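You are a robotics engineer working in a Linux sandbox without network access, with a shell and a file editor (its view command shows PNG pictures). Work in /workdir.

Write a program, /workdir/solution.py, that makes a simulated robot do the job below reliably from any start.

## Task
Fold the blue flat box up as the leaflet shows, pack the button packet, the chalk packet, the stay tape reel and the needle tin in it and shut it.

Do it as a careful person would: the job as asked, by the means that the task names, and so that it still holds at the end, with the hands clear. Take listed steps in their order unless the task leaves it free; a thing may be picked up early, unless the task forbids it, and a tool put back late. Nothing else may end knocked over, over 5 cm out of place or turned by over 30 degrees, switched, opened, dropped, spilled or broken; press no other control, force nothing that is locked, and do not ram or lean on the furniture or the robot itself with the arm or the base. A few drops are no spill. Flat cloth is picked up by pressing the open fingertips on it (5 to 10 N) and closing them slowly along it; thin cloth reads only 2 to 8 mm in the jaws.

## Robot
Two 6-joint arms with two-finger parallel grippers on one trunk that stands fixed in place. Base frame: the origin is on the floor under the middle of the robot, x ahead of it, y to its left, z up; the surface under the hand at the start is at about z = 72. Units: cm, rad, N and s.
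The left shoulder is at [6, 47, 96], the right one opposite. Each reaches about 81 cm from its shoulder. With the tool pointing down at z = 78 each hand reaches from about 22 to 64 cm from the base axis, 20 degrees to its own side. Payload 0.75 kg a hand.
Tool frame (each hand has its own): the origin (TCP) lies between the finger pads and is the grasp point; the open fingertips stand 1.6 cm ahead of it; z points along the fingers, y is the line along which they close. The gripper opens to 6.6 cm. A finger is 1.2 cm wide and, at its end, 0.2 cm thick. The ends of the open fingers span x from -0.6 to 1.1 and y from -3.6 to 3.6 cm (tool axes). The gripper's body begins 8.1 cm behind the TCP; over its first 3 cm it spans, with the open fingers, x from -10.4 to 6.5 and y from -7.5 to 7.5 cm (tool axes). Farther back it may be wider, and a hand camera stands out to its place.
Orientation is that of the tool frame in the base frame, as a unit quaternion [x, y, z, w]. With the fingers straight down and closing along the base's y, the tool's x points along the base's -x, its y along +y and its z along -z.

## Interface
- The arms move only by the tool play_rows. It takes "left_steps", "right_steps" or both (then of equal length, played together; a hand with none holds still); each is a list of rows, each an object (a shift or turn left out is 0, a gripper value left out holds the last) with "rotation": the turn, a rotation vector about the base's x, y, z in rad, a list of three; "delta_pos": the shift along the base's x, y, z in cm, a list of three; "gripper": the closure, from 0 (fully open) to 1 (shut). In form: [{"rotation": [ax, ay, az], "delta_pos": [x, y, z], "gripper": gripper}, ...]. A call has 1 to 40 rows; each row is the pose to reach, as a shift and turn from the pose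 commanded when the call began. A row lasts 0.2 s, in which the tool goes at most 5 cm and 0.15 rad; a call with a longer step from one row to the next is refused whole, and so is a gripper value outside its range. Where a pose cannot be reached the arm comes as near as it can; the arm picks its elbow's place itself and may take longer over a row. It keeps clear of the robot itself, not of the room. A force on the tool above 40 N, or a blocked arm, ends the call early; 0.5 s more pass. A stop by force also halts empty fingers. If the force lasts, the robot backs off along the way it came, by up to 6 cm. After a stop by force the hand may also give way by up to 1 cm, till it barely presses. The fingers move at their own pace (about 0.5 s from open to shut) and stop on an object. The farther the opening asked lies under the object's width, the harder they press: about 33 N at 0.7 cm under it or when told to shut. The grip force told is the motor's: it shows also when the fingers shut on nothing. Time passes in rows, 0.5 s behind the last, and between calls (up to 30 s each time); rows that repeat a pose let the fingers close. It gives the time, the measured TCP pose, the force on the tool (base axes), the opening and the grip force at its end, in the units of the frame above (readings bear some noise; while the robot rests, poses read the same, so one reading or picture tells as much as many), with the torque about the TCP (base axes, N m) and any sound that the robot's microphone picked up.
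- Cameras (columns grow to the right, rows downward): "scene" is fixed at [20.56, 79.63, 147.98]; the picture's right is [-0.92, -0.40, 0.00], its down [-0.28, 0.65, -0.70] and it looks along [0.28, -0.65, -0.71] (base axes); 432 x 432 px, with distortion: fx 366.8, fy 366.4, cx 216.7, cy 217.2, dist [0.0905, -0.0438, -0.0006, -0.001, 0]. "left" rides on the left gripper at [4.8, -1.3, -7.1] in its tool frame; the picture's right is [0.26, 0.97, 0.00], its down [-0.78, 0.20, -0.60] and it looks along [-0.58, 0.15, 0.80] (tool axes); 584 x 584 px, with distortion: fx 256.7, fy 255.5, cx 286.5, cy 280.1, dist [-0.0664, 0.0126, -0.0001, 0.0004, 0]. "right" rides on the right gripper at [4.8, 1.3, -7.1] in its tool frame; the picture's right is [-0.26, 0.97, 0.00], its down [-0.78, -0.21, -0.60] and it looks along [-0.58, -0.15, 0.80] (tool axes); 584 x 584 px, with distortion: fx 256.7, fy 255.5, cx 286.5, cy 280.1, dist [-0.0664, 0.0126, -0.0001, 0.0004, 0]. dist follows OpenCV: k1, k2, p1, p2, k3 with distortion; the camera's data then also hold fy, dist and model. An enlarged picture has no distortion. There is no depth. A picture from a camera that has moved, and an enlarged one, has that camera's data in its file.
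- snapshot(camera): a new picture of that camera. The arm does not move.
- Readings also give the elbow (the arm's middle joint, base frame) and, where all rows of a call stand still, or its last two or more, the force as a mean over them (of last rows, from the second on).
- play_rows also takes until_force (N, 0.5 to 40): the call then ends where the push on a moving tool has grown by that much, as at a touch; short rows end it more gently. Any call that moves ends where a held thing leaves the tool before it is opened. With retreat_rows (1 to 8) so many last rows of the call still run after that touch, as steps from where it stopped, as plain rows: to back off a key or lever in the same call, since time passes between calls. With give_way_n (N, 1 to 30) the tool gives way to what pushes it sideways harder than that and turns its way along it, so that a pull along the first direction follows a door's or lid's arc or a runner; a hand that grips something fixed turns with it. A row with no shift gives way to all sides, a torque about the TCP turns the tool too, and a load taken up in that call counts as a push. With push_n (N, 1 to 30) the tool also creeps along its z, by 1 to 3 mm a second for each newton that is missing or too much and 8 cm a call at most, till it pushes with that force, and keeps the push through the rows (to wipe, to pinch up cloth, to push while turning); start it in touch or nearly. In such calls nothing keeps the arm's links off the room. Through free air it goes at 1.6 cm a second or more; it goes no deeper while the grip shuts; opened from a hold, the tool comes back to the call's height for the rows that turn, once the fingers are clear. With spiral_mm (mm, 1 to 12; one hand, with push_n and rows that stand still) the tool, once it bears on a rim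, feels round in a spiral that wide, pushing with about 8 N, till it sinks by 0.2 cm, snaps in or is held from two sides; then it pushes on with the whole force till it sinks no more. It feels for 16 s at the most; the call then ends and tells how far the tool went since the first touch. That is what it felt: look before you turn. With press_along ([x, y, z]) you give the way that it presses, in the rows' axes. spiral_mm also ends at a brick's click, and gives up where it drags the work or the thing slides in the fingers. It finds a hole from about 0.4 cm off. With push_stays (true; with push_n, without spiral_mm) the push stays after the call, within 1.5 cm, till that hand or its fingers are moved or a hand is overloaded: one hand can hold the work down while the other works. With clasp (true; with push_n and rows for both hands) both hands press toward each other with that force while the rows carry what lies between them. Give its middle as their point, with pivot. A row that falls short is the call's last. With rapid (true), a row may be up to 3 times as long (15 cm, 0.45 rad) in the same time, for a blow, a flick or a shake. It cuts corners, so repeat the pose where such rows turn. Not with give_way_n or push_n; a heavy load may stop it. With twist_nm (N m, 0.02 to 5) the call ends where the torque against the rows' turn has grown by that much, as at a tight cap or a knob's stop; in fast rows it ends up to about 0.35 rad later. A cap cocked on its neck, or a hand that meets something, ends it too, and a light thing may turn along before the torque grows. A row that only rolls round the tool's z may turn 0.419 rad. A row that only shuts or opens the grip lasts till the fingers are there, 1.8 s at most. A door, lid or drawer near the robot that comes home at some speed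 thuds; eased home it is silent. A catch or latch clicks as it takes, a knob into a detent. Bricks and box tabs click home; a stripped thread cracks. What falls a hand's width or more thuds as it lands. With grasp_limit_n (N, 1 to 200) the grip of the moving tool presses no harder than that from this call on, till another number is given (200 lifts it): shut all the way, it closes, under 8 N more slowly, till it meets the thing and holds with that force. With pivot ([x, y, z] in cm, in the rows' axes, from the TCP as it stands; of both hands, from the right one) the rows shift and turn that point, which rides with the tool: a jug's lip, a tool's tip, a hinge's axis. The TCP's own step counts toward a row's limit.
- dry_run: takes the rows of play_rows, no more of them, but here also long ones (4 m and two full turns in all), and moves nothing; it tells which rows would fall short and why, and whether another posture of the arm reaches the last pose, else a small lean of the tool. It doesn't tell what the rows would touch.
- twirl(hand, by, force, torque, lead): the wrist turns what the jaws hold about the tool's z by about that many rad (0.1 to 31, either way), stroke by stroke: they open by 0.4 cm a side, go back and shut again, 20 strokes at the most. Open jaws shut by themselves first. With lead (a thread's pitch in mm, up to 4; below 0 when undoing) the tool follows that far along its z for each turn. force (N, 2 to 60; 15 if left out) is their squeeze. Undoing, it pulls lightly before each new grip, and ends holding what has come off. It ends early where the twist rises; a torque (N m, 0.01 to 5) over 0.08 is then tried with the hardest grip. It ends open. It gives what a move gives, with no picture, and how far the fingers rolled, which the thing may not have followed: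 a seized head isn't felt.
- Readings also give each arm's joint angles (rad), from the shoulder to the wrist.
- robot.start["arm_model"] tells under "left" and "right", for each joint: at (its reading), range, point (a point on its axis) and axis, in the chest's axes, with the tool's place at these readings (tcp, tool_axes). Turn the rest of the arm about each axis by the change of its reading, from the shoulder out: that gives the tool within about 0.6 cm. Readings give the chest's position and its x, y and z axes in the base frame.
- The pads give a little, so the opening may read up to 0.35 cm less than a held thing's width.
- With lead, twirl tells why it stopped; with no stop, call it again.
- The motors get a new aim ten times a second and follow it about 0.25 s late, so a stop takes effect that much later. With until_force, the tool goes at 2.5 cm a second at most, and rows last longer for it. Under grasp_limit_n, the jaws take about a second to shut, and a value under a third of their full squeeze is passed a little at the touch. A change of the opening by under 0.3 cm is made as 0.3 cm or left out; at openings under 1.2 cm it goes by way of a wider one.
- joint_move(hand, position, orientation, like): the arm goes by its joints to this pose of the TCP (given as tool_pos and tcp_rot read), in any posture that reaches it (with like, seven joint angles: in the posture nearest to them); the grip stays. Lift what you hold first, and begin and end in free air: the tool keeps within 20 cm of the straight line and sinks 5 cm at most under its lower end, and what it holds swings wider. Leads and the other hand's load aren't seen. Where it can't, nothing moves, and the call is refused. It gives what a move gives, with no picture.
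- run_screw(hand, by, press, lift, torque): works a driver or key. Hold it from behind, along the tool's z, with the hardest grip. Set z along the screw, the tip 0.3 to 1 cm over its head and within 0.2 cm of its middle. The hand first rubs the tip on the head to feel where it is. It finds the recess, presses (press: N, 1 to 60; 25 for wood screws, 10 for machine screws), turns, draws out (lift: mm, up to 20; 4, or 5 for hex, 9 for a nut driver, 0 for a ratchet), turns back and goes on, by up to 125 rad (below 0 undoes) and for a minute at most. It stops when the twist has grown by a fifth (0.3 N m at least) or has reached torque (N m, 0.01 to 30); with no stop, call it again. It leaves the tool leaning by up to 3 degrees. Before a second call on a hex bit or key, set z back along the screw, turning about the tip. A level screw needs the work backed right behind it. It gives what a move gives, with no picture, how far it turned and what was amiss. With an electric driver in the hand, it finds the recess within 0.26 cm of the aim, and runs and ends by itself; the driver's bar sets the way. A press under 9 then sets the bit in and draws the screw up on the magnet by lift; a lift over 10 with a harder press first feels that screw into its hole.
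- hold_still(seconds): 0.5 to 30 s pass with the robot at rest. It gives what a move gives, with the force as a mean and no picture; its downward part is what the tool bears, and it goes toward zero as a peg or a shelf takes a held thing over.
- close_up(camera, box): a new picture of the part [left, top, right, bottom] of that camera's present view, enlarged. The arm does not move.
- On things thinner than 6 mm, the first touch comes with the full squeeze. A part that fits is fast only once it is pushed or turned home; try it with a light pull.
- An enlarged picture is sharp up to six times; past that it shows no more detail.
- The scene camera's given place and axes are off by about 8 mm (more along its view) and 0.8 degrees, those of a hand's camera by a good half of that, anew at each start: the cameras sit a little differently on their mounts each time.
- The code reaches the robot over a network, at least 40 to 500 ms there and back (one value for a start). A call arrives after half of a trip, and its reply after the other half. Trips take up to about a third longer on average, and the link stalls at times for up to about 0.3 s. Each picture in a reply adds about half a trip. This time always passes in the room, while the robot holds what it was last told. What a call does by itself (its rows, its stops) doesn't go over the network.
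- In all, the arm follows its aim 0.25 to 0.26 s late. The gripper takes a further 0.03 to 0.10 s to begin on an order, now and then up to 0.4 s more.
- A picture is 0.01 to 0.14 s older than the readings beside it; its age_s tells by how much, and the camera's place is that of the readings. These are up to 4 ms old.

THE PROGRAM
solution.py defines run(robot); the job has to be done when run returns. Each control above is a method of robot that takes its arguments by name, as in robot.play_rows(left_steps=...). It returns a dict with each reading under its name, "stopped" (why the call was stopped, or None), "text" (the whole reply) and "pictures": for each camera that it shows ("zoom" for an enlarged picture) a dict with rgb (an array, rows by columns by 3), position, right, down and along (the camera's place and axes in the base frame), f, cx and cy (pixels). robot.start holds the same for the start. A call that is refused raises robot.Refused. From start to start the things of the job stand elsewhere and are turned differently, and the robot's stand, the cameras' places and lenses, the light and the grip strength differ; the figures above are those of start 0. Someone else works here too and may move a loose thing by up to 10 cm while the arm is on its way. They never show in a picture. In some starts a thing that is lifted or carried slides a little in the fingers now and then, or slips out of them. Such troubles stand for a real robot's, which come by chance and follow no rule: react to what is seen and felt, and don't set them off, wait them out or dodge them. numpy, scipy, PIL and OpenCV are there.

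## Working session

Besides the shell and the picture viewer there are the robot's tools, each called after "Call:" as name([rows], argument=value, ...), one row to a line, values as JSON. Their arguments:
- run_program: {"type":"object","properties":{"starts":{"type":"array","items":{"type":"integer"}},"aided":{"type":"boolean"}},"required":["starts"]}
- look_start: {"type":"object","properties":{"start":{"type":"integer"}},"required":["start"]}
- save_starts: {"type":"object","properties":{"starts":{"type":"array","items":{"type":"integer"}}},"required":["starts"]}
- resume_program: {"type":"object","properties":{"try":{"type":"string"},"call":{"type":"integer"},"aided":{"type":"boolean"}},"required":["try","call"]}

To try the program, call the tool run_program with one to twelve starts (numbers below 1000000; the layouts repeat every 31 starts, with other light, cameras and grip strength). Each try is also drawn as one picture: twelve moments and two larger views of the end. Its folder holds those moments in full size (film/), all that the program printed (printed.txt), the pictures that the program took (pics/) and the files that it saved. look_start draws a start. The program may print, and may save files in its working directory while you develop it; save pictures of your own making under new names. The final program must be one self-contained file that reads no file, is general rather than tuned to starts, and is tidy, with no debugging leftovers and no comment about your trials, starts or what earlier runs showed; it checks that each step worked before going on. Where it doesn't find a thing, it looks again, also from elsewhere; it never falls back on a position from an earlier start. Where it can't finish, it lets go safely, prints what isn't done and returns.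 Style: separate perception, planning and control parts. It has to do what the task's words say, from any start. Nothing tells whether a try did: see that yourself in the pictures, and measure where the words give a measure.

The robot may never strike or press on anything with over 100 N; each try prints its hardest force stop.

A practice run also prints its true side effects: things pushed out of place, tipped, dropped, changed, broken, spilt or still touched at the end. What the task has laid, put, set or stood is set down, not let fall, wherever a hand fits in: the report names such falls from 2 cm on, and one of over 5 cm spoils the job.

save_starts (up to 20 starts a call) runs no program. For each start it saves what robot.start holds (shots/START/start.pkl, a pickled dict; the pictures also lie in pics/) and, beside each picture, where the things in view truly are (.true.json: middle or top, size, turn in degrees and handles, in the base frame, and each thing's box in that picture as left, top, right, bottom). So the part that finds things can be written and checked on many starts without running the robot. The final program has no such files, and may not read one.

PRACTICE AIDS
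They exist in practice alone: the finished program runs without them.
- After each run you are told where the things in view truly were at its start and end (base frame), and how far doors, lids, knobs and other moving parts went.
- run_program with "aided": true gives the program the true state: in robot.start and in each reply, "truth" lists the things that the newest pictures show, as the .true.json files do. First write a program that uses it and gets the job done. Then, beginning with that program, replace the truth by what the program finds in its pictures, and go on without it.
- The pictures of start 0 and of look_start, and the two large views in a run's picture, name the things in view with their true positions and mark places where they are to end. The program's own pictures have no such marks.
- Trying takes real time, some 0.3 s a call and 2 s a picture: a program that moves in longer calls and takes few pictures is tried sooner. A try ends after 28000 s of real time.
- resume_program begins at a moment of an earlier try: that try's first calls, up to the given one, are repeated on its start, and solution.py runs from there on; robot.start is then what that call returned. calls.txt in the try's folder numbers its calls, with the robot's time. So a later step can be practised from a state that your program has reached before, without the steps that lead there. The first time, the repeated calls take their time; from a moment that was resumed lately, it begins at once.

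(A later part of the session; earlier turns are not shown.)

```bash
cd /workdir; cat src/k_arm.py src/l_packing.py
```

```text
# ---------------------------------------------------------------- control: the arms

class Body:
    """The link to the robot, with its latest readings."""

    def __init__(self, robot):
        self.robot, self.readings, self.clicks = robot, dict(robot.start), 0

    def call(self, control, **arguments):
        try:
            reply = getattr(self.robot, control)(**arguments)
        except self.robot.Refused as refusal:
            raise Trouble(f"{control} was refused: {refusal}") from None
        self.readings.update(reply)
        self.clicks += sum(line.count("click") for line in reply["text"].splitlines() if line.startswith("heard"))
        return reply

    def joints(self, hand):
        return np.array(self.readings[hand + "_joint angles"])[JOINTS]

    def read_pose(self, hand):
        return Pose(self.readings[hand + "_tool_pos"],
                    Rotation.from_quat(self.readings[hand + "_tcp_rot"]).as_matrix())

    def picture(self, camera, data):
        return Picture(camera, data, None if camera == "scene" else self.joints(camera))


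class Arm:
    """One arm, driven in true poses: the tracker's joint offsets are taken out of every command."""

    def __init__(self, body, tracker, hand):
        self.body, self.tracker, self.hand = body, tracker, hand
        self.linkage = tracker.linkages[hand]

    @property
    def joints(self):
        return self.body.joints(self.hand) + self.tracker.offsets(self.hand)

    @property
    def pose(self):
        as_read = self.linkage.tool(self.body.joints(self.hand))
        return self.linkage.tool(self.joints) @ as_read.inverse() @ self.body.read_pose(self.hand)

    @property
    def opening(self):
        return self.body.readings[self.hand + "_grip_width"]

    @property
    def is_holding(self):
        return self.opening > 1.2 and self.body.readings[self.hand + "_grip_force"] > 3

    @property
    def force(self):
        return np.array(self.body.readings[self.hand + "_wrist_force"])

    @property
    def torque(self):
        return np.array(self.body.readings[self.hand + "_wrist_torque"])

    def fingertip(self, side):
        return self.pose([TIP_X, side * self.opening / 2, TIP_Z])

    def play(self, poses, openings=None, holding=False, **options):
        """Pass through the poses, one to a row; False if stopped by a force or, when holding, by a lost grip."""
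        joints, _ = self.linkage.track(np.array([pose.p for pose in poses]), np.array([pose.R for pose in poses]),
                                       self.joints)
        anchor = last = self.body.read_pose(self.hand)
        aims = []
        for q, opening in zip(joints, np.broadcast_to(np.nan if openings is None else openings, len(poses))):
            aim = self.linkage.tool(q - self.tracker.offsets(self.hand))
            aims += [(pose, opening) for pose in densified([last, aim], ROW_SHIFT, ROW_TURN)]
            last = aim
        releases = 0 if holding else 3
        while aims:
            rows = []
            for aim, opening in aims[:40]:
                rows.append({"delta_pos": (aim.p - anchor.p).tolist(),
                             "rotation": rotvec_of(aim.R @ anchor.R.T).tolist()})
                if np.isfinite(opening):
                    rows[-1]["gripper"] = float(np.clip(1 - opening / FULL_OPENING, 0, 1))
            stopped = self.body.call("play_rows", **{self.hand + "_steps": rows}, **options)["stopped"]
            if not stopped:
                anchor, aims = aim, aims[40:]
            elif releases and "left the tool" in stopped:
                anchor, releases = self.body.read_pose(self.hand), releases - 1
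                aims = aims[np.argmin([pose_gap(anchor, pose) for pose, _ in aims[:40]]):]
            else:
                return False
        return True

    def glide(self, *poses, step=2.0, opening=None, rest=1, **options):
        """Go straight from pose to pose, at most step cm to a row."""
        path = densified([self.pose, *poses], step)
        return self.play(path + path[-1:] * rest, opening, **options)

    def settle(self, pose, within=0.12, tries=4):
        """Take out what the soft joints leave of a move."""
        for _ in range(tries):
            if pose_gap(self.pose, pose) < within:
                break
            self.glide(pose)

    def loaded(self, force):
        """The pose to command so that the tool, held where it is, pushes with this much more force."""
        tool, points, axes = self.linkage.chain(self.joints)
        torques = np.cross(axes, tool.p - points) @ np.asarray(force) / 100
        return self.linkage.tool(self.joints + torques / JOINT_STIFFNESS) @ tool.inverse() @ self.pose

    def press(self, force, within=2.5):
        """Bear down on what the tool touches till it pushes back with this force; False if it does not."""
        for _ in range(6):
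            missing = force - self.force
            if np.linalg.norm(missing) < within:
                return True
            self.play([self.loaded(-0.8 * missing) if self.force[2] > 7 else self.pose.shifted(-0.25 * EZ)] * 2)
        return False

    def unload(self):
        self.play([self.loaded(self.force)] * 2)

    def wait(self, seconds):
        self.body.call("hold_still", seconds=seconds)

    def grip(self, opening, **options):
        return self.play([self.pose], opening, **options)

    def swing(self, joints):
        """Go through free air to a posture; False if the robot finds no way there."""
        as_read = joints - self.tracker.offsets(self.hand)
        pose = self.linkage.tool(as_read)
        try:
            reply = self.body.call("joint_move", hand=self.hand, position=pose.p.tolist(),
                                   orientation=Rotation.from_matrix(pose.R).as_quat().tolist(),
                                   like=np.insert(as_read, 2, 0.0).tolist())
        except Trouble:
            return False
        if reply["stopped"]:
            raise Trouble("the arm met something on its way")
        return True

    def snapshot(self):
        picture = self.body.picture(self.hand, self.body.call("snapshot", camera=self.hand)["pictures"][self.hand])
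        picture.hide_fingers(self.tracker.mount(self.hand), self.opening, 6)
        if self.is_holding:
            picture.hide_load(self.tracker.mount(self.hand))
        return picture


# ---------------------------------------------------------------- planning: packing and shutting

PLACES = [(x, y, CARD / 2) for y in (3.6, -2.2) for x in (-3.9, 3.9)]
LEANS = (0, 15, -15, 28, -28, 40, -40)
HOOK_OPENING, FLUSH = 5.5, 177.5
CARRY_Z = TABLE_Z + 8.5
AJAR = {"back wall": 90.0, "lid": 56.0}
TUCKED = {"back wall": 90.0, "lid": 83.0, "lid flap": 92.0}
SHUT = {"back wall": 89.0, "lid": 91.0, "lid flap": 88.0, "left lid wing": 88.0, "right lid wing": 88.0}
STANCES = {(flip, lean): abs(lean) / 140 for lean in (0, 24, -24) for flip in FLIPS}
SPRUNG_OPEN = {"back wall": 50.0, "lid": 50.0}


def grip_pose(foot, azimuth, lean):
    """The tool at an item's flanks: closing along this azimuth in the item's frame, and leaning about that line."""
    across = turn_deg(EZ, azimuth)[:, 0]
    down = turn_deg(across, lean) @ -EZ
    return foot @ tool_at(1.15 * EZ + (0.7 - 0.5 * sind(abs(lean))) * down / cosd(lean), down, across)


def pick_ways(carton, item, others, lean):
    """Grips on an item whose fingers keep off the other items and the carton."""
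    azimuths = range(0, 360, 30 if item.is_round else 90)
    things = np.vstack([rim_points(carton, 1)] + [other.pose(other.outline()[0] + ITEM_HEIGHT * EZ) for other in others])
    ways = []
    for azimuth in azimuths:
        pose = grip_pose(item.pose, azimuth, lean)
        fingers = pose([[TIP_X, side * 3.7, TIP_Z - 0.5] for side in (-1, 1)])
        gap = np.linalg.norm((fingers[:, None] - things)[..., :2], axis=-1).min()
        if gap > 0.5 and hand_gap(pose, things) > 0.5:
            span = item.width if azimuth % 180 else item.length
            cost = max(0.0, 1.5 - gap) / 3 + (span - item.width) / 10 + lean ** 2 / 7000
            ways.append(Way([pose], [carton], 0.0, cost, CARRY_Z))
    return ways


def place_ways(carton, place, lean):
    """Lower an item straight down to its place, with the fingers closing parallel to the front wall."""
    foot = carton.pose @ Pose(place)
    ways = []
    for azimuth in (0, 180):
        pose = grip_pose(foot, azimuth, lean)
        shank = carton.pose.inverse()(pose.p - 3.0 / cosd(lean) * pose.R[:, 2])
        if shank[1] > -4.6:
            ways.append(Way([pose.shifted(7 * EZ), pose], [carton] * 2, 0.0, 0.0, CARRY_Z, foot=foot))
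    return ways


def transfer_ways(carton, pick, place):
    """Lift an item, carry it level and lower it, turning it either way round; low if nothing stands in the way."""
    start, end = pick.poses[0], place.poses[-1]
    yaw, points, ways = Pose(R=end.R @ start.R.T).yaw, rim_points(carton), []
    for spun in (yaw, yaw - 360 * np.sign(yaw)):
        shares = np.linspace(0, 1, int(max(abs(spun) / 12, np.linalg.norm(end.p - start.p) / 3)) + 2)
        track = start.p + np.outer(shares, end.p - start.p)
        near = np.linalg.norm((track[:, None] - points)[..., :2], axis=-1).min(0) < 4.0
        height = max(CARRY_Z, points[near, 2].max(initial=0.0) + 3.5)
        carry = [Pose([x, y, height], turn_deg(EZ, share * spun) @ start.R) for share, (x, y, _) in zip(shares, track)]
        poses = [start, *carry, end]
        ways.append(Way(poses, [carton] * len(poses), 0.0, pick.cost + (height - CARRY_Z) / 50, CARRY_Z, foot=place.foot))
    return ways


def is_inside(item, carton):
    """Whether an item lies in the tray, clear of where the lid's wings and flap go down."""
    x, y, _ = carton.pose.inverse()(item.pose(item.outline()[0])).T
    return np.abs(x).max() < 8.2 and y.min() > -5.8 and y.max() < 7.5


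def free_places(carton, others):
    """The places in the tray at which no other item is in the way of an item and the fingers."""
    points = np.vstack([[99.0] * 3] + [carton.pose.inverse()(item.pose(item.outline()[0])) for item in others])
    return [place for place in PLACES if (np.abs(points - place)[:, :2] - [3.7, 2.6]).max(1).min() > 0]


def rated(ways, linkage, room):
    """The ways that an arm can follow, each after its ease as lessened by its cost, the best first."""
    eases = [way.merit(linkage, room)[1][0] if way.fits() else -1.0 for way in ways]
    return sorted(((min(ease, 0.6) * np.exp(-2 * way.cost), way) for ease, way in zip(eases, ways) if ease > 0.1),
                  key=lambda entry: -entry[0])


def grips_for(carton, item, others, linkages, room):
    """For each hand and lean with which the item can be picked up, the rated ways to do so."""
    grips = {(hand, lean): rated(pick_ways(carton, item, others, lean), linkages[hand], room)
             for hand in linkages for lean in LEANS}
    return {key: picks for key, picks in grips.items() if picks}


def best_transfer(carton, grips, place, linkages, room):
    """The ease, the hand and the way that best bring an item to the place."""
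    pairs = [(min(picking, placing), hand, pick, way) for (hand, lean), picks in grips.items()
             for placing, way in rated(place_ways(carton, place, lean), linkages[hand], room)
             for picking, pick in picks[:6]]
    options = [(-1.0, None, None)]
    for hope, hand, pick, way in sorted(pairs, key=lambda pair: -pair[0])[:20]:
        options += [(ease, hand, way) for ease, way in rated(transfer_ways(carton, pick, way), linkages[hand], room)]
        if any(ease > 0.7 * hope for ease, _, _ in options):
            break
    return max(options, key=lambda option: option[0])


def worth(ease):
    return np.interp(ease, [0.0, 0.04, 0.5], [0, 1, 1.6])


def packing_plan(carton, grips, places, linkages, room):
    """For as many items as may be, each to its own place: ease, hand, way and item; the hardest comes first.

    The front places suit fewer grips, so they are given away first.
    """
    options = {(item, place): (*best_transfer(carton, grips[item], place, linkages, room), item)
               for item in grips for place in places}
    count = min(len(grips), len(places))
    pairs = max((list(zip(items, order)) for items in combinations(grips, count) for order in permutations(places, count)),
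                key=lambda pairs: sum(worth(options[pair][0]) * (1 - 0.02 * pair[1][1]) for pair in pairs))
    return sorted((options[pair] for pair in pairs if options[pair][1]), key=lambda option: option[0])


def lid_slope(carton):
    return carton.angles["back wall"] + carton.angles["lid"]


def is_tucked(carton):
    """The lid stays down by itself only when its flap is caught behind the front wall."""
    return lid_slope(carton) > 166


def hook_pose(carton, flip, lean, steepest):
    """The upper fingertip lies on the outside of the lid, the lower one behind the back wall."""
    crease, slope = carton.crease("back wall"), lid_slope(carton)
    along = np.interp(slope, [72, 100], [11.7, 5.0])
    overhang = (PANELS["lid"].length - along) * np.tan(np.radians(max(0.0, 200 - steepest - slope)))
    standoff = CARD / 2 + np.interp(slope, [110, 150], [0.25, 0.05]) + overhang
    point = crease.inverse()(carton.placements()["lid"](PANELS["lid"].hinge + [0, along, -standoff]))[[0, 2]]
    backing = np.degrees(np.arcsin(np.clip((CARD / 2 - point[0]) / HOOK_OPENING, 0, 1)))
    return fork_pose(crease, flip, -1, point, min(steepest, 180 - backing), HOOK_OPENING, lean)


def lid_at(carton, slope, flap=None):
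    return carton.changed({"lid": slope - carton.angles["back wall"], "lid flap": flap or carton.angles["lid flap"]})


def hook_ways(carton):
    """From behind, push the back wall up and the lid over till it is ajar."""
    upright = carton.changed({"back wall": 88.0, "lid": np.clip(carton.angles["lid"], 12.0, 50.0)})
    states = morph(carton.changed({"lid": carton.angles["lid"] - 7}), upright, carton.changed(AJAR), step=4.0)
    return [Way([hook_pose(state, *stance, steepest) for state in states], states, cost=cost + extra,
                stance=(*stance, steepest)) for stance, cost in STANCES.items() for steepest, extra in ((135, 0.0), (125, 0.1))]


# The upper fingertip rides on the lid while the lower one bends the flap in and then draws out over the front wall.
# Lid's slope, flap's angle, upper fingertip's distance from the flap's crease, tool's slope, opening.
TUCK_KEYS = {"meet": [(136, 64, 1.0, 76, 4.6), (156, 64, 1.0, 76, 4.2)],
             "tuck": [(156, 78, 1.4, 62, 3.3), (156, 118, 2.1, 44, 2.7), (168, 112, 1.8, 44, 2.0)],
             "free": [(169, 95, 1.5, 55, 3.0), (170, 92, 1.5, 60, 4.4), (178, 92, 1.5, 60, 4.4)],
             "home": [(166, 92, 1.5, 60, 4.4), (180.5, 90, 1.5, 60, 4.4)]}


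def tuck_parts(carton, stance, deeper=0.0):
    """For each part of the tuck, the poses of the hand in front, each with its opening and the carton's state."""
    (flip, lean), crease, length = stance, carton.crease("front wall"), PANELS["lid"].length
    ajar = carton if lid_slope(carton) > 130 else carton.changed(AJAR)
    keys = {"back": [((0.45, 3.0), 55, 0.3, carton)],
            "rise": [((4.0, 7.0), 55, 0.3, ajar), ((3.5, 14.5), 65, 4.6, ajar)]}
    for part, rows in TUCK_KEYS.items():
        for slope, flap, behind, tool_slope, opening in rows:
            state = lid_at(ajar, max(slope, min(lid_slope(ajar), 165) * (part == "tuck")), flap)
            along = length - behind - deeper * (flap > 100)
            point = crease.inverse()(state.placements()["lid"](PANELS["lid"].hinge + [0, along, -CARD / 2]))
            keys.setdefault(part, []).append((point[[0, 2]], tool_slope, opening, state))
    return {part: [(fork_pose(crease, flip, -1, point, 180 - slope, opening, lean), opening, state)
                   for point, slope, opening, state in rows] for part, rows in keys.items()}


def tuck_ways(carton):
    """From the front: back the tray, rise over the lid when that is ajar, and shut it with its flap tucked in."""
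    courses = {stance: list(zip(*sum(tuck_parts(carton, stance).values(), []))) for stance in STANCES}
    return [Way(list(poses), list(states), cost=STANCES[stance], clears=TABLE_Z + 9, stance=stance)
            for stance, (poses, _, states) in courses.items()]


def home_ways(carton):
    """Press down a lid whose flap is tucked in."""
    return [Way([key[0] for key in tuck_parts(carton, stance)["home"]], [carton] * 2, 2.0, cost, stance=stance)
            for stance, cost in STANCES.items()]


def shutting_hands(yaw):
    """The hand that works in front of a box that is turned so, and the hand that works behind it."""
    return ("right", "left") if cosd(yaw) > 0 else ("left", "right")


def shutting_ease(sites, linkages):
    eases = []
    for yaw in (0, 180):
        front, back = (linkages[hand] for hand in shutting_hands(yaw))
        ease = sites.ease(tuck_ways(sites.carton), front, cosd(sites.yaws + sites.carton.pose.yaw - yaw) > 0.4)
        eases.append(np.minimum(ease, sites.ease(hook_ways(sites.carton), back, ease > 0.1)))
    return np.max(eases, 0)


def packing_scores(sites, linkages, places, grips):
    """Scores each site by how many items can be brought to it with their grips, and by how it suits the shutting."""
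    shutting = np.clip(shutting_ease(sites, linkages) / 0.4, 0, 1)
    if not grips:
        return 3 * shutting
    wanted = np.abs(wrap_deg(sites.yaws + sites.carton.pose.yaw)) < 60
    placing = {(place, hand, lean): sites.ease(place_ways(sites.carton, place, lean), linkages[hand], wanted)
               for place in places for hand, lean in {key for options in grips for key in options}}
    packing = [{place: np.max([0 * shutting] + [np.minimum(picks[0][0], placing[place, hand, lean] - 0.12)
                                                for (hand, lean), picks in options.items()], 0) for place in places}
               for options in grips]
    scores = np.max([sum(worth(item[place]) for item, place in zip(packing, order)) for order in permutations(places)], 0)
    return scores + 2 * shutting * (scores > 1)
```

```bash
cd /workdir; cat src/m_bench.py src/n_folder.py
```

```text
# ---------------------------------------------------------------- control: looking and getting about

PARKED = {"left": (28.0, 52.0, 104.0), "right": (28.0, -42.0, 104.0)}
SEARCH_SPOTS = [(40, 20), (40, 45), (40, 0)]


class Bench:
    """The two arms at the table, with all that is known of it."""

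    def __init__(self, robot):
        self.body = body = Body(robot)
        self.first = {name: body.picture(name, data) for name, data in robot.start["pictures"].items()}
        hands = ("left", "right")
        chest = np.array(robot.start["chest position"])
        self.tracker = Tracker({hand: Linkage(robot.start["arm_model"][hand], chest) for hand in hands},
                               {hand: body.read_pose(hand).inverse() @ self.first[hand].pose for hand in hands})
        self.arms = {hand: Arm(body, self.tracker, hand) for hand in hands}
        self.left, self.right = self.arms.values()
        self.room, self.board = Room(), None
        for hand in hands:
            self.first[hand].hide_fingers(self.tracker.mount(hand), FULL_OPENING, 20)

    @property
    def carton(self):
        return self.tracker.carton

    def swing_is_clear(self, arm, start, end):
        poses = [arm.linkage.tool(q) for q in np.linspace(start, end, 14)[1:-1]]
        p, R = stacked(poses)
        lowest = (p[:, None] + np.einsum("nij,mj->nmi", R, HAND_POINTS))[..., 2].min()
        floor = min(ceiling(self.carton), arm.linkage.tool(start).p[2], arm.linkage.tool(end).p[2]) - 1.0
        points = rim_points(self.carton)
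        gap = min(tool_gap(pose, points) for pose in poses)
        return min(self.room.clearance(p, R).min(), gap) > 1 and min(p[:, 2].min(), lowest + 2) > floor

    def travel(self, arm, joints):
        """Take the hand through free air to a posture, higher up or by a detour if need be; False if it cannot."""
        start = arm.joints
        routes = [[joints]] + [[(start + joints) / 2 - [0, rise, 0, 0, 0, 0], joints] for rise in (0.2, 0.4, 0.6)]
        clear = [route for route in routes if all(self.swing_is_clear(arm, *leg) for leg in zip([start] + route, route))]
        routes = (clear or routes[-1:])[:2] + [[self.parked(arm), joints]]
        return any(all(arm.swing(posture) for posture in route) for route in routes)

    @staticmethod
    def parked(arm):
        return arm.linkage.solve(np.array(PARKED[arm.hand]), axes_from(-EZ, EY))[0]

    def park(self, arm):
        if np.abs(arm.joints - self.parked(arm)).max() > 0.2:
            self.travel(arm, self.parked(arm))

    def leave(self, arm, back):
        """Draw the fingers back along themselves, then rise over the carton and open them."""
        drawn = arm.pose.shifted(-back * arm.pose.R[:, 2])
        arm.glide(drawn, rest=0)
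        arm.glide(drawn.shifted(EZ * max(0.5, ceiling(self.carton) + 1 - drawn.p[2])), opening=FULL_OPENING,
                  rest=2, grasp_limit_n=200)

    def let_go(self):
        """Set down whatever a hand holds, and draw both hands up and away."""
        for arm in self.arms.values():
            if arm.is_holding:
                arm.glide(Pose([*arm.pose.p[:2], TABLE_Z + 2], arm.pose.R), step=0.5, until_force=6)
            arm.grip(arm.opening + 1.5, grasp_limit_n=200)
            self.leave(arm, 3.0)

    def scene_picture(self, points=None, margin=30):
        """A picture from the fixed camera, enlarged to show just these points if any are given."""
        if points is None:
            return self.body.picture("scene", self.body.call("snapshot", camera="scene")["pictures"]["scene"])
        whole = self.first["scene"]
        pixels = whole.project(points, self.tracker.camera(whole)[0])
        size = min(np.ptp(pixels, axis=0).max() + margin, whole.size.min() - 1)
        corner = np.clip((pixels.min(0) + pixels.max(0) - size) / 2, 0, whole.size - 1 - size)
        reply = self.body.call("close_up", camera="scene", box=[int(v) for v in (*corner, *(corner + size))])
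        return self.body.picture("scene", reply["pictures"]["zoom"])

    def tour(self, arm, target, count):
        """Pictures of the target out of several postures, which also show where the fingertips are."""
        pictures = []
        for posture in calibration_postures(self.tracker, self.room, arm.hand, target, arm.joints, count):
            if self.travel(arm, posture):
                pictures.append(arm.snapshot())
        self.tracker.fit_fingertips(arm.hand, pictures)
        for picture in pictures:
            picture.hide_fingers(self.tracker.mount(arm.hand), FULL_OPENING, 6)
        return pictures

    def survey(self):
        """Find the flat blank, learn the left arm's errors on it, and map the free table round it."""
        self.park(self.right)
        self.park(self.left)
        overviews, untaught = [self.first["scene"], self.first["left"]], copy.copy(self.tracker)
        for spot in SEARCH_SPOTS:
            overviews += [self.scene_picture(), self.left.snapshot()]
            guesses = blank_guesses(self.tracker, overviews)
            self.tracker.carton = guesses[0] if guesses else Carton.on_table(*spot, 0)
            pictures = self.tour(self.left, self.carton.pose([0, 3, 0]), 7)
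            self.park(self.left)
            pictures.append(self.scene_picture(rim_points(self.carton)))
            if fit_blank(self.tracker, pictures) > 0.5:
                break
            self.tracker.adopt(untaught)
            overviews = []
        else:
            raise Trouble("the flat box was not found")
        bare = bare_table(self.tracker, overviews + pictures)
        self.room.learn(bare, self.carton)
        self.board = find_board(self.tracker, overviews + pictures, bare)
        self.note_board(ITEM_HEIGHT + 0.5)

    def note_board(self, load):
        """Map the board with a load of this height on it."""
        if self.board:
            self.room.lower(self.board(rectangle(BOARD_SIDE + 7, BOARD_SIDE + 7)), BOARD_Z - TABLE_Z + load)

    def look(self, cartons, shift, yaw, folds):
        """Find the carton anew. It should be like the first of the cartons, within these cm and degrees.

        While the pictures do not convince, more are taken and wider guesses are let in, each with a handicap.
        """
        self.park(self.right)
        priors = [(self.tracker.expecting(carton, shift, yaw, folds), 0.0) for carton in cartons]
        self.tracker.adopt(priors[0][0])
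        loose = [name for name in FOLDS if self.tracker.doubt(name) > 4]
        arm, pictures, eyes = self.left, [], []
        for count in range(1, 6):
            posture = telling_view(self.tracker, self.room, arm.hand, self.first[arm.hand], arm.joints, loose, eyes)
            if posture is not None:
                self.travel(arm, posture)
                eyes.append(arm.linkage.tool(posture)(self.tracker.mount(arm.hand).p))
                pictures.append(arm.snapshot())
            if posture is None or count == 3:
                self.park(arm)
                pictures.append(self.scene_picture(rim_points(self.carton), 90))
            if count == 3:
                priors += [(prior.expecting(prior.carton, 6, 25, dict.fromkeys(loose, 20)), 0.02) for prior, _ in priors]
            if count == 4:
                priors.append((priors[0][0].expecting(cartons[0], 6, 25, dict.fromkeys(FOLDS, 25)), 0.08))
            if count > 1:
                trials = [(follow_carton(prior, pictures), handicap) for prior, handicap in priors]
                best, _ = max(trials, key=lambda trial: fit_merit(trial[0], pictures) - trial[1])
                self.tracker.adopt(best.expecting(best.carton, 0, 0, {}))
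                if is_convincing(self.tracker, pictures, loose):
                    return
        if rim_share(self.tracker, pictures) < 0.4:
            raise Trouble("the box was lost from sight")

    def glance(self, arm, within=0.6):
        """Whether the carton still lies where it did, within so many cm, by a picture that also sharpens its place."""
        pictures = [arm.snapshot()]
        hits, total = self.tracker.agreement(pictures, lenient=True)
        found = follow_carton(self.tracker.expecting(self.carton, 3, 10, {}), pictures)
        if pose_gap(found.carton.pose, self.carton.pose) < within:
            hits = max(hits, found.agreement(pictures)[0])
        if found.agreement(pictures)[0] > 1.2 * hits + 8 or hits < 0.3 * total - 10:
            return False
        self.tracker.adopt(self.tracker.expecting(self.carton, 0.1, 0.3, {}))
        self.tracker.fit(pictures, (5, 4, 3))
        return True

    def reach(self, arm, plan, witnesses=()):
        """Bring the open hand over the start of the best way that the plan gives; None if the carton has moved.

        Where this hand's camera leaves that in doubt, those of the witnesses may settle it.
        """
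        index, posture, ease = easiest(plan(self.carton), arm.linkage, self.room, arm.joints)
        if ease < -0.05 or not self.travel(arm, posture):
            raise Trouble("the box lies out of reach")
        if not any(self.glance(looker) for looker in (arm, *witnesses)):
            self.look([self.carton], 5, 20, {})
            return None
        ways = plan(self.carton)
        return ways[min(index, len(ways) - 1)]


# ---------------------------------------------------------------- control: folding

class Mishap(Exception):
    """A handling broke off; it may be tried again after a new look."""


class Folder(Bench):
    """Folds the blank up with the left hand, move by move, looking after each at what it has done."""

    MOST_TRIES = {"pry": 14, "pinch": 8, "roll": 6, "squeeze": 7, "press": 7, "drag": 8}
    # For each stage of a pry: the forces down and inward on the carton, and the share of the squeeze.
    PRY_LOADS = [(25, 6, 0.9), (27, 6, 1.0), (27, 6, 1.0), (25, 4, 0.9), (21, 2, 0.7), (17, 0, 0.6)]
    PRY_SQUEEZES = (14, 12, 17)

    def __init__(self, robot):
        super().__init__(robot)
        self.tries = Counter()

    @property
    def locked(self):
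        """The double wall's two tabs click as they go home."""
        return self.tries["press", "wall top"] >= (1 if self.body.clicks >= 2 else 5)

    def fold(self):
        while move := next_move(self.carton, self.tries, self.locked, self.room, self.left.linkage, self.left.joints):
            self.perform(move)

    def perform(self, move):
        arm = self.left
        if self.tries[move.key] >= (25 if move.goal else self.MOST_TRIES[move.skill]):
            raise Trouble(f"the {move.name} would not go where it should")
        way = self.reach(arm, move.plan)
        if way is None:
            return
        self.tries[move.key] += 1
        before = self.carton
        try:
            getattr(self, move.skill)(arm, way)
        except Mishap:
            arm.unload()
            arm.grip(arm.opening + 2.0, grasp_limit_n=200)
            self.leave(arm, 4.0)
        cartons, spreads = move.prospects(before)
        self.look(cartons, 1.5, 8, spreads)

    @staticmethod
    def play(arm, poses, openings=None, **options):
        if not arm.play(poses, openings, **options):
            raise Mishap

    def descend(self, arm, way, pose, opening):
        """From over the way's start to this pose just short of the carton."""
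        if not arm.glide(way.hover, pose, opening=opening, grasp_limit_n=200):
            raise Mishap
        arm.settle(pose, 0.15, 2)

    def pry(self, arm, way):
        axis, holding = way.crease.R[:, 1], 25 * EZ + 6 * way.crease.R[:, 0]

        def lean(degrees, closing=0.0):
            over = Pose.about(arm.fingertip(-way.flip), -axis * np.radians(degrees))
            pose = over @ arm.loaded(0.6 * (arm.force - holding))
            return pose.shifted(-way.flip * pose.R[:, 1] * closing / 2)

        opening = way.openings[0] + 0.5
        above = pry_pose(way.crease, way.inset, way.leans[0] + 1.3, opening, way.flip, 0.4)
        self.descend(arm, way, above, opening)
        self.play(arm, [above.shifted(-0.65 * EZ)] * 2)
        arm.press(holding, 3.5)
        flat = way.states[0].angles[way.name] < 8
        for _ in range(5 * flat):
            if arm.torque @ axis > 0.25:
                break
            self.play(arm, [lean(0.9)])
        squeeze = self.PRY_SQUEEZES[(self.tries["pry", way.name] - 1) % len(self.PRY_SQUEEZES)]
        self.play(arm, [arm.pose], opening - 1.8, grasp_limit_n=9)
        for _ in range(7 * flat):
            if arm.torque @ axis < 0.12:
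                break
            self.play(arm, [lean(-0.55)])
        seat = arm.opening - way.openings[0]
        for stage, (down, inward, share) in enumerate(self.PRY_LOADS):
            holding, width = down * EZ + inward * way.crease.R[:, 0], way.openings[stage + 1] + seat
            step = lean(way.leans[stage + 1] - way.leans[stage], way.openings[stage] - way.openings[stage + 1])
            self.play(arm, [step], width - 1.6, grasp_limit_n=share * squeeze)
            if arm.opening < width - 1.0:
                break
        else:
            arm.wait(4)
        arm.play([arm.loaded(arm.force).shifted(0.3 * EZ)] * 2)
        clear = arm.pose.shifted(0.5 * EZ + 0.5 * way.flip * arm.pose.R[:, 1])
        arm.play([clear] * 2, min(FULL_OPENING, arm.opening + 1.4), grasp_limit_n=200)
        self.leave(arm, 5.0)

    def take(self, arm, way):
        """Slip the fingers round the panel's rim and shut them."""
        entry, first = way.poses[0], way.poses[1].shifted(0.1 * EZ)
        self.descend(arm, way, entry.shifted(-(way.hold.depth + 0.8) * entry.R[:, 2]), way.opening)
        if not arm.glide(entry, step=1.0):
            raise Mishap
        self.play(arm, [entry] * 2 + densified([entry, first], 0.6) + [first], 0.0)
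        if arm.opening < 0.08 + way.hold.thickness / 2:
            raise Mishap

    def lead(self, arm, way):
        """Lead the pinched panel along the way's legs, keeping the carton pressed to the table where they ask."""
        lift = 0.1
        for leg in way.legs:
            lift = lift if leg.lift is None else leg.lift
            count = len(leg.states) - 1
            for indices in np.array_split(np.arange(1, count + 1), max(1, round(count / leg.stage))):
                poses = [way.hold.pose(leg.states[index], way.flip).shifted(lift * EZ) for index in indices]
                self.play(arm, poses + poses[-1:], holding=True)
                if arm.opening < 0.08:
                    raise Mishap
                if leg.bear is not None:
                    lift += np.clip((arm.force[2] - leg.bear) / 30, -0.3, 0.4)
            if leg.press:
                arm.press(leg.press * EZ, 3.5)
            if leg.pause:
                arm.wait(leg.pause)
                if arm.force[2] > 10:
                    arm.unload()

    def pinch(self, arm, way):
        self.take(arm, way)
        self.lead(arm, way)
        arm.play([arm.pose] * 3, 2.2 + way.hold.thickness)
        self.leave(arm, way.hold.depth + 1.5)

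    def drag(self, arm, way):
        self.descend(arm, way, way.poses[0].shifted(0.4 * EZ), 5.0)
        self.play(arm, [way.poses[0].shifted(-0.1 * EZ)] * 2)
        arm.press(14 * EZ, 4)
        for pose in way.poses[2::2] + way.poses[-1:] * 3:
            aim = Pose([*pose.p[:2], arm.pose.p[2] + np.clip((arm.force[2] - 14) / 30, -0.3, 0.3)], pose.R)
            if not arm.glide(aim, step=1.0):
                raise Mishap
        arm.unload()
        self.leave(arm, 2.0)

    def roll(self, arm, way):
        self.body.clicks = self.tries["press", "wall top"] = self.tries["squeeze", "inner wall"] = 0
        self.take(arm, way)
        self.lead(arm, way)
        lift = 0.0
        for last, (finger, *key) in zip(way.keys, way.keys[1:]):
            (_, height), elevation, opening = key
            count = int(max(abs(elevation - last[2]) / 6, abs(opening - last[3]) / 0.4, 2)) + 1
            rows = list(zip(*(np.linspace(a, b, count + 1)[1:] for a, b in zip(last[1:], key))))
            rows += rows[-1:] * 2
            poses = [fork_pose(way.crease, way.flip, finger, *row).shifted(lift * EZ) for row in rows]
            self.play(arm, poses, [row[-1] for row in rows])
            changing_fingers = height > 4 and elevation > 60 and opening < 4
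            lift = np.clip(lift + (arm.force[2] - 14) / 40, -0.25, 0.5) if changing_fingers else 0.0
        self.clamp(arm, way)

    def squeeze(self, arm, way):
        self.descend(arm, way, way.poses[0].shifted(5.2 * EZ), 5.0)
        if not arm.glide(way.poses[0], step=1.0):
            raise Mishap
        self.clamp(arm, way)

    def clamp(self, arm, way):
        """Squeeze the foot of the double wall and rock the hand: the tabs slide over the floor and into their slots."""
        def rocked(degrees):
            return fork_pose(way.crease, way.flip, 1, (CARD / 2, 1.1), 90 + degrees, 1.2)

        self.play(arm, [rocked(0)] * 3, 0.0)
        if arm.opening < 0.5:
            raise Mishap
        for rock in (9, -4, 11, -4):
            if arm.opening > 0.95:
                self.play(arm, [Pose.about(way.crease.p, way.crease.R[:, 1] * np.radians(rock)) @ rocked(0)] * 3)
        self.play(arm, [rocked(4)] * 3 + [rocked(-2)] + [rocked(-8)] * 3)
        arm.play([rocked(-8)] * 3 + [rocked(-3).shifted(EZ)], 2.8)
        self.leave(arm, 5.5)

    def press(self, arm, way):
        self.descend(arm, way, way.poses[0].shifted(0.1 * EZ), 1.5)
        self.play(arm, [way.poses[0].shifted(-0.6 * EZ)] * 2)
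        for force in (12, 24):
            arm.press(force * EZ, 4.0)
        arm.unload()
        self.leave(arm, 2.0)
```

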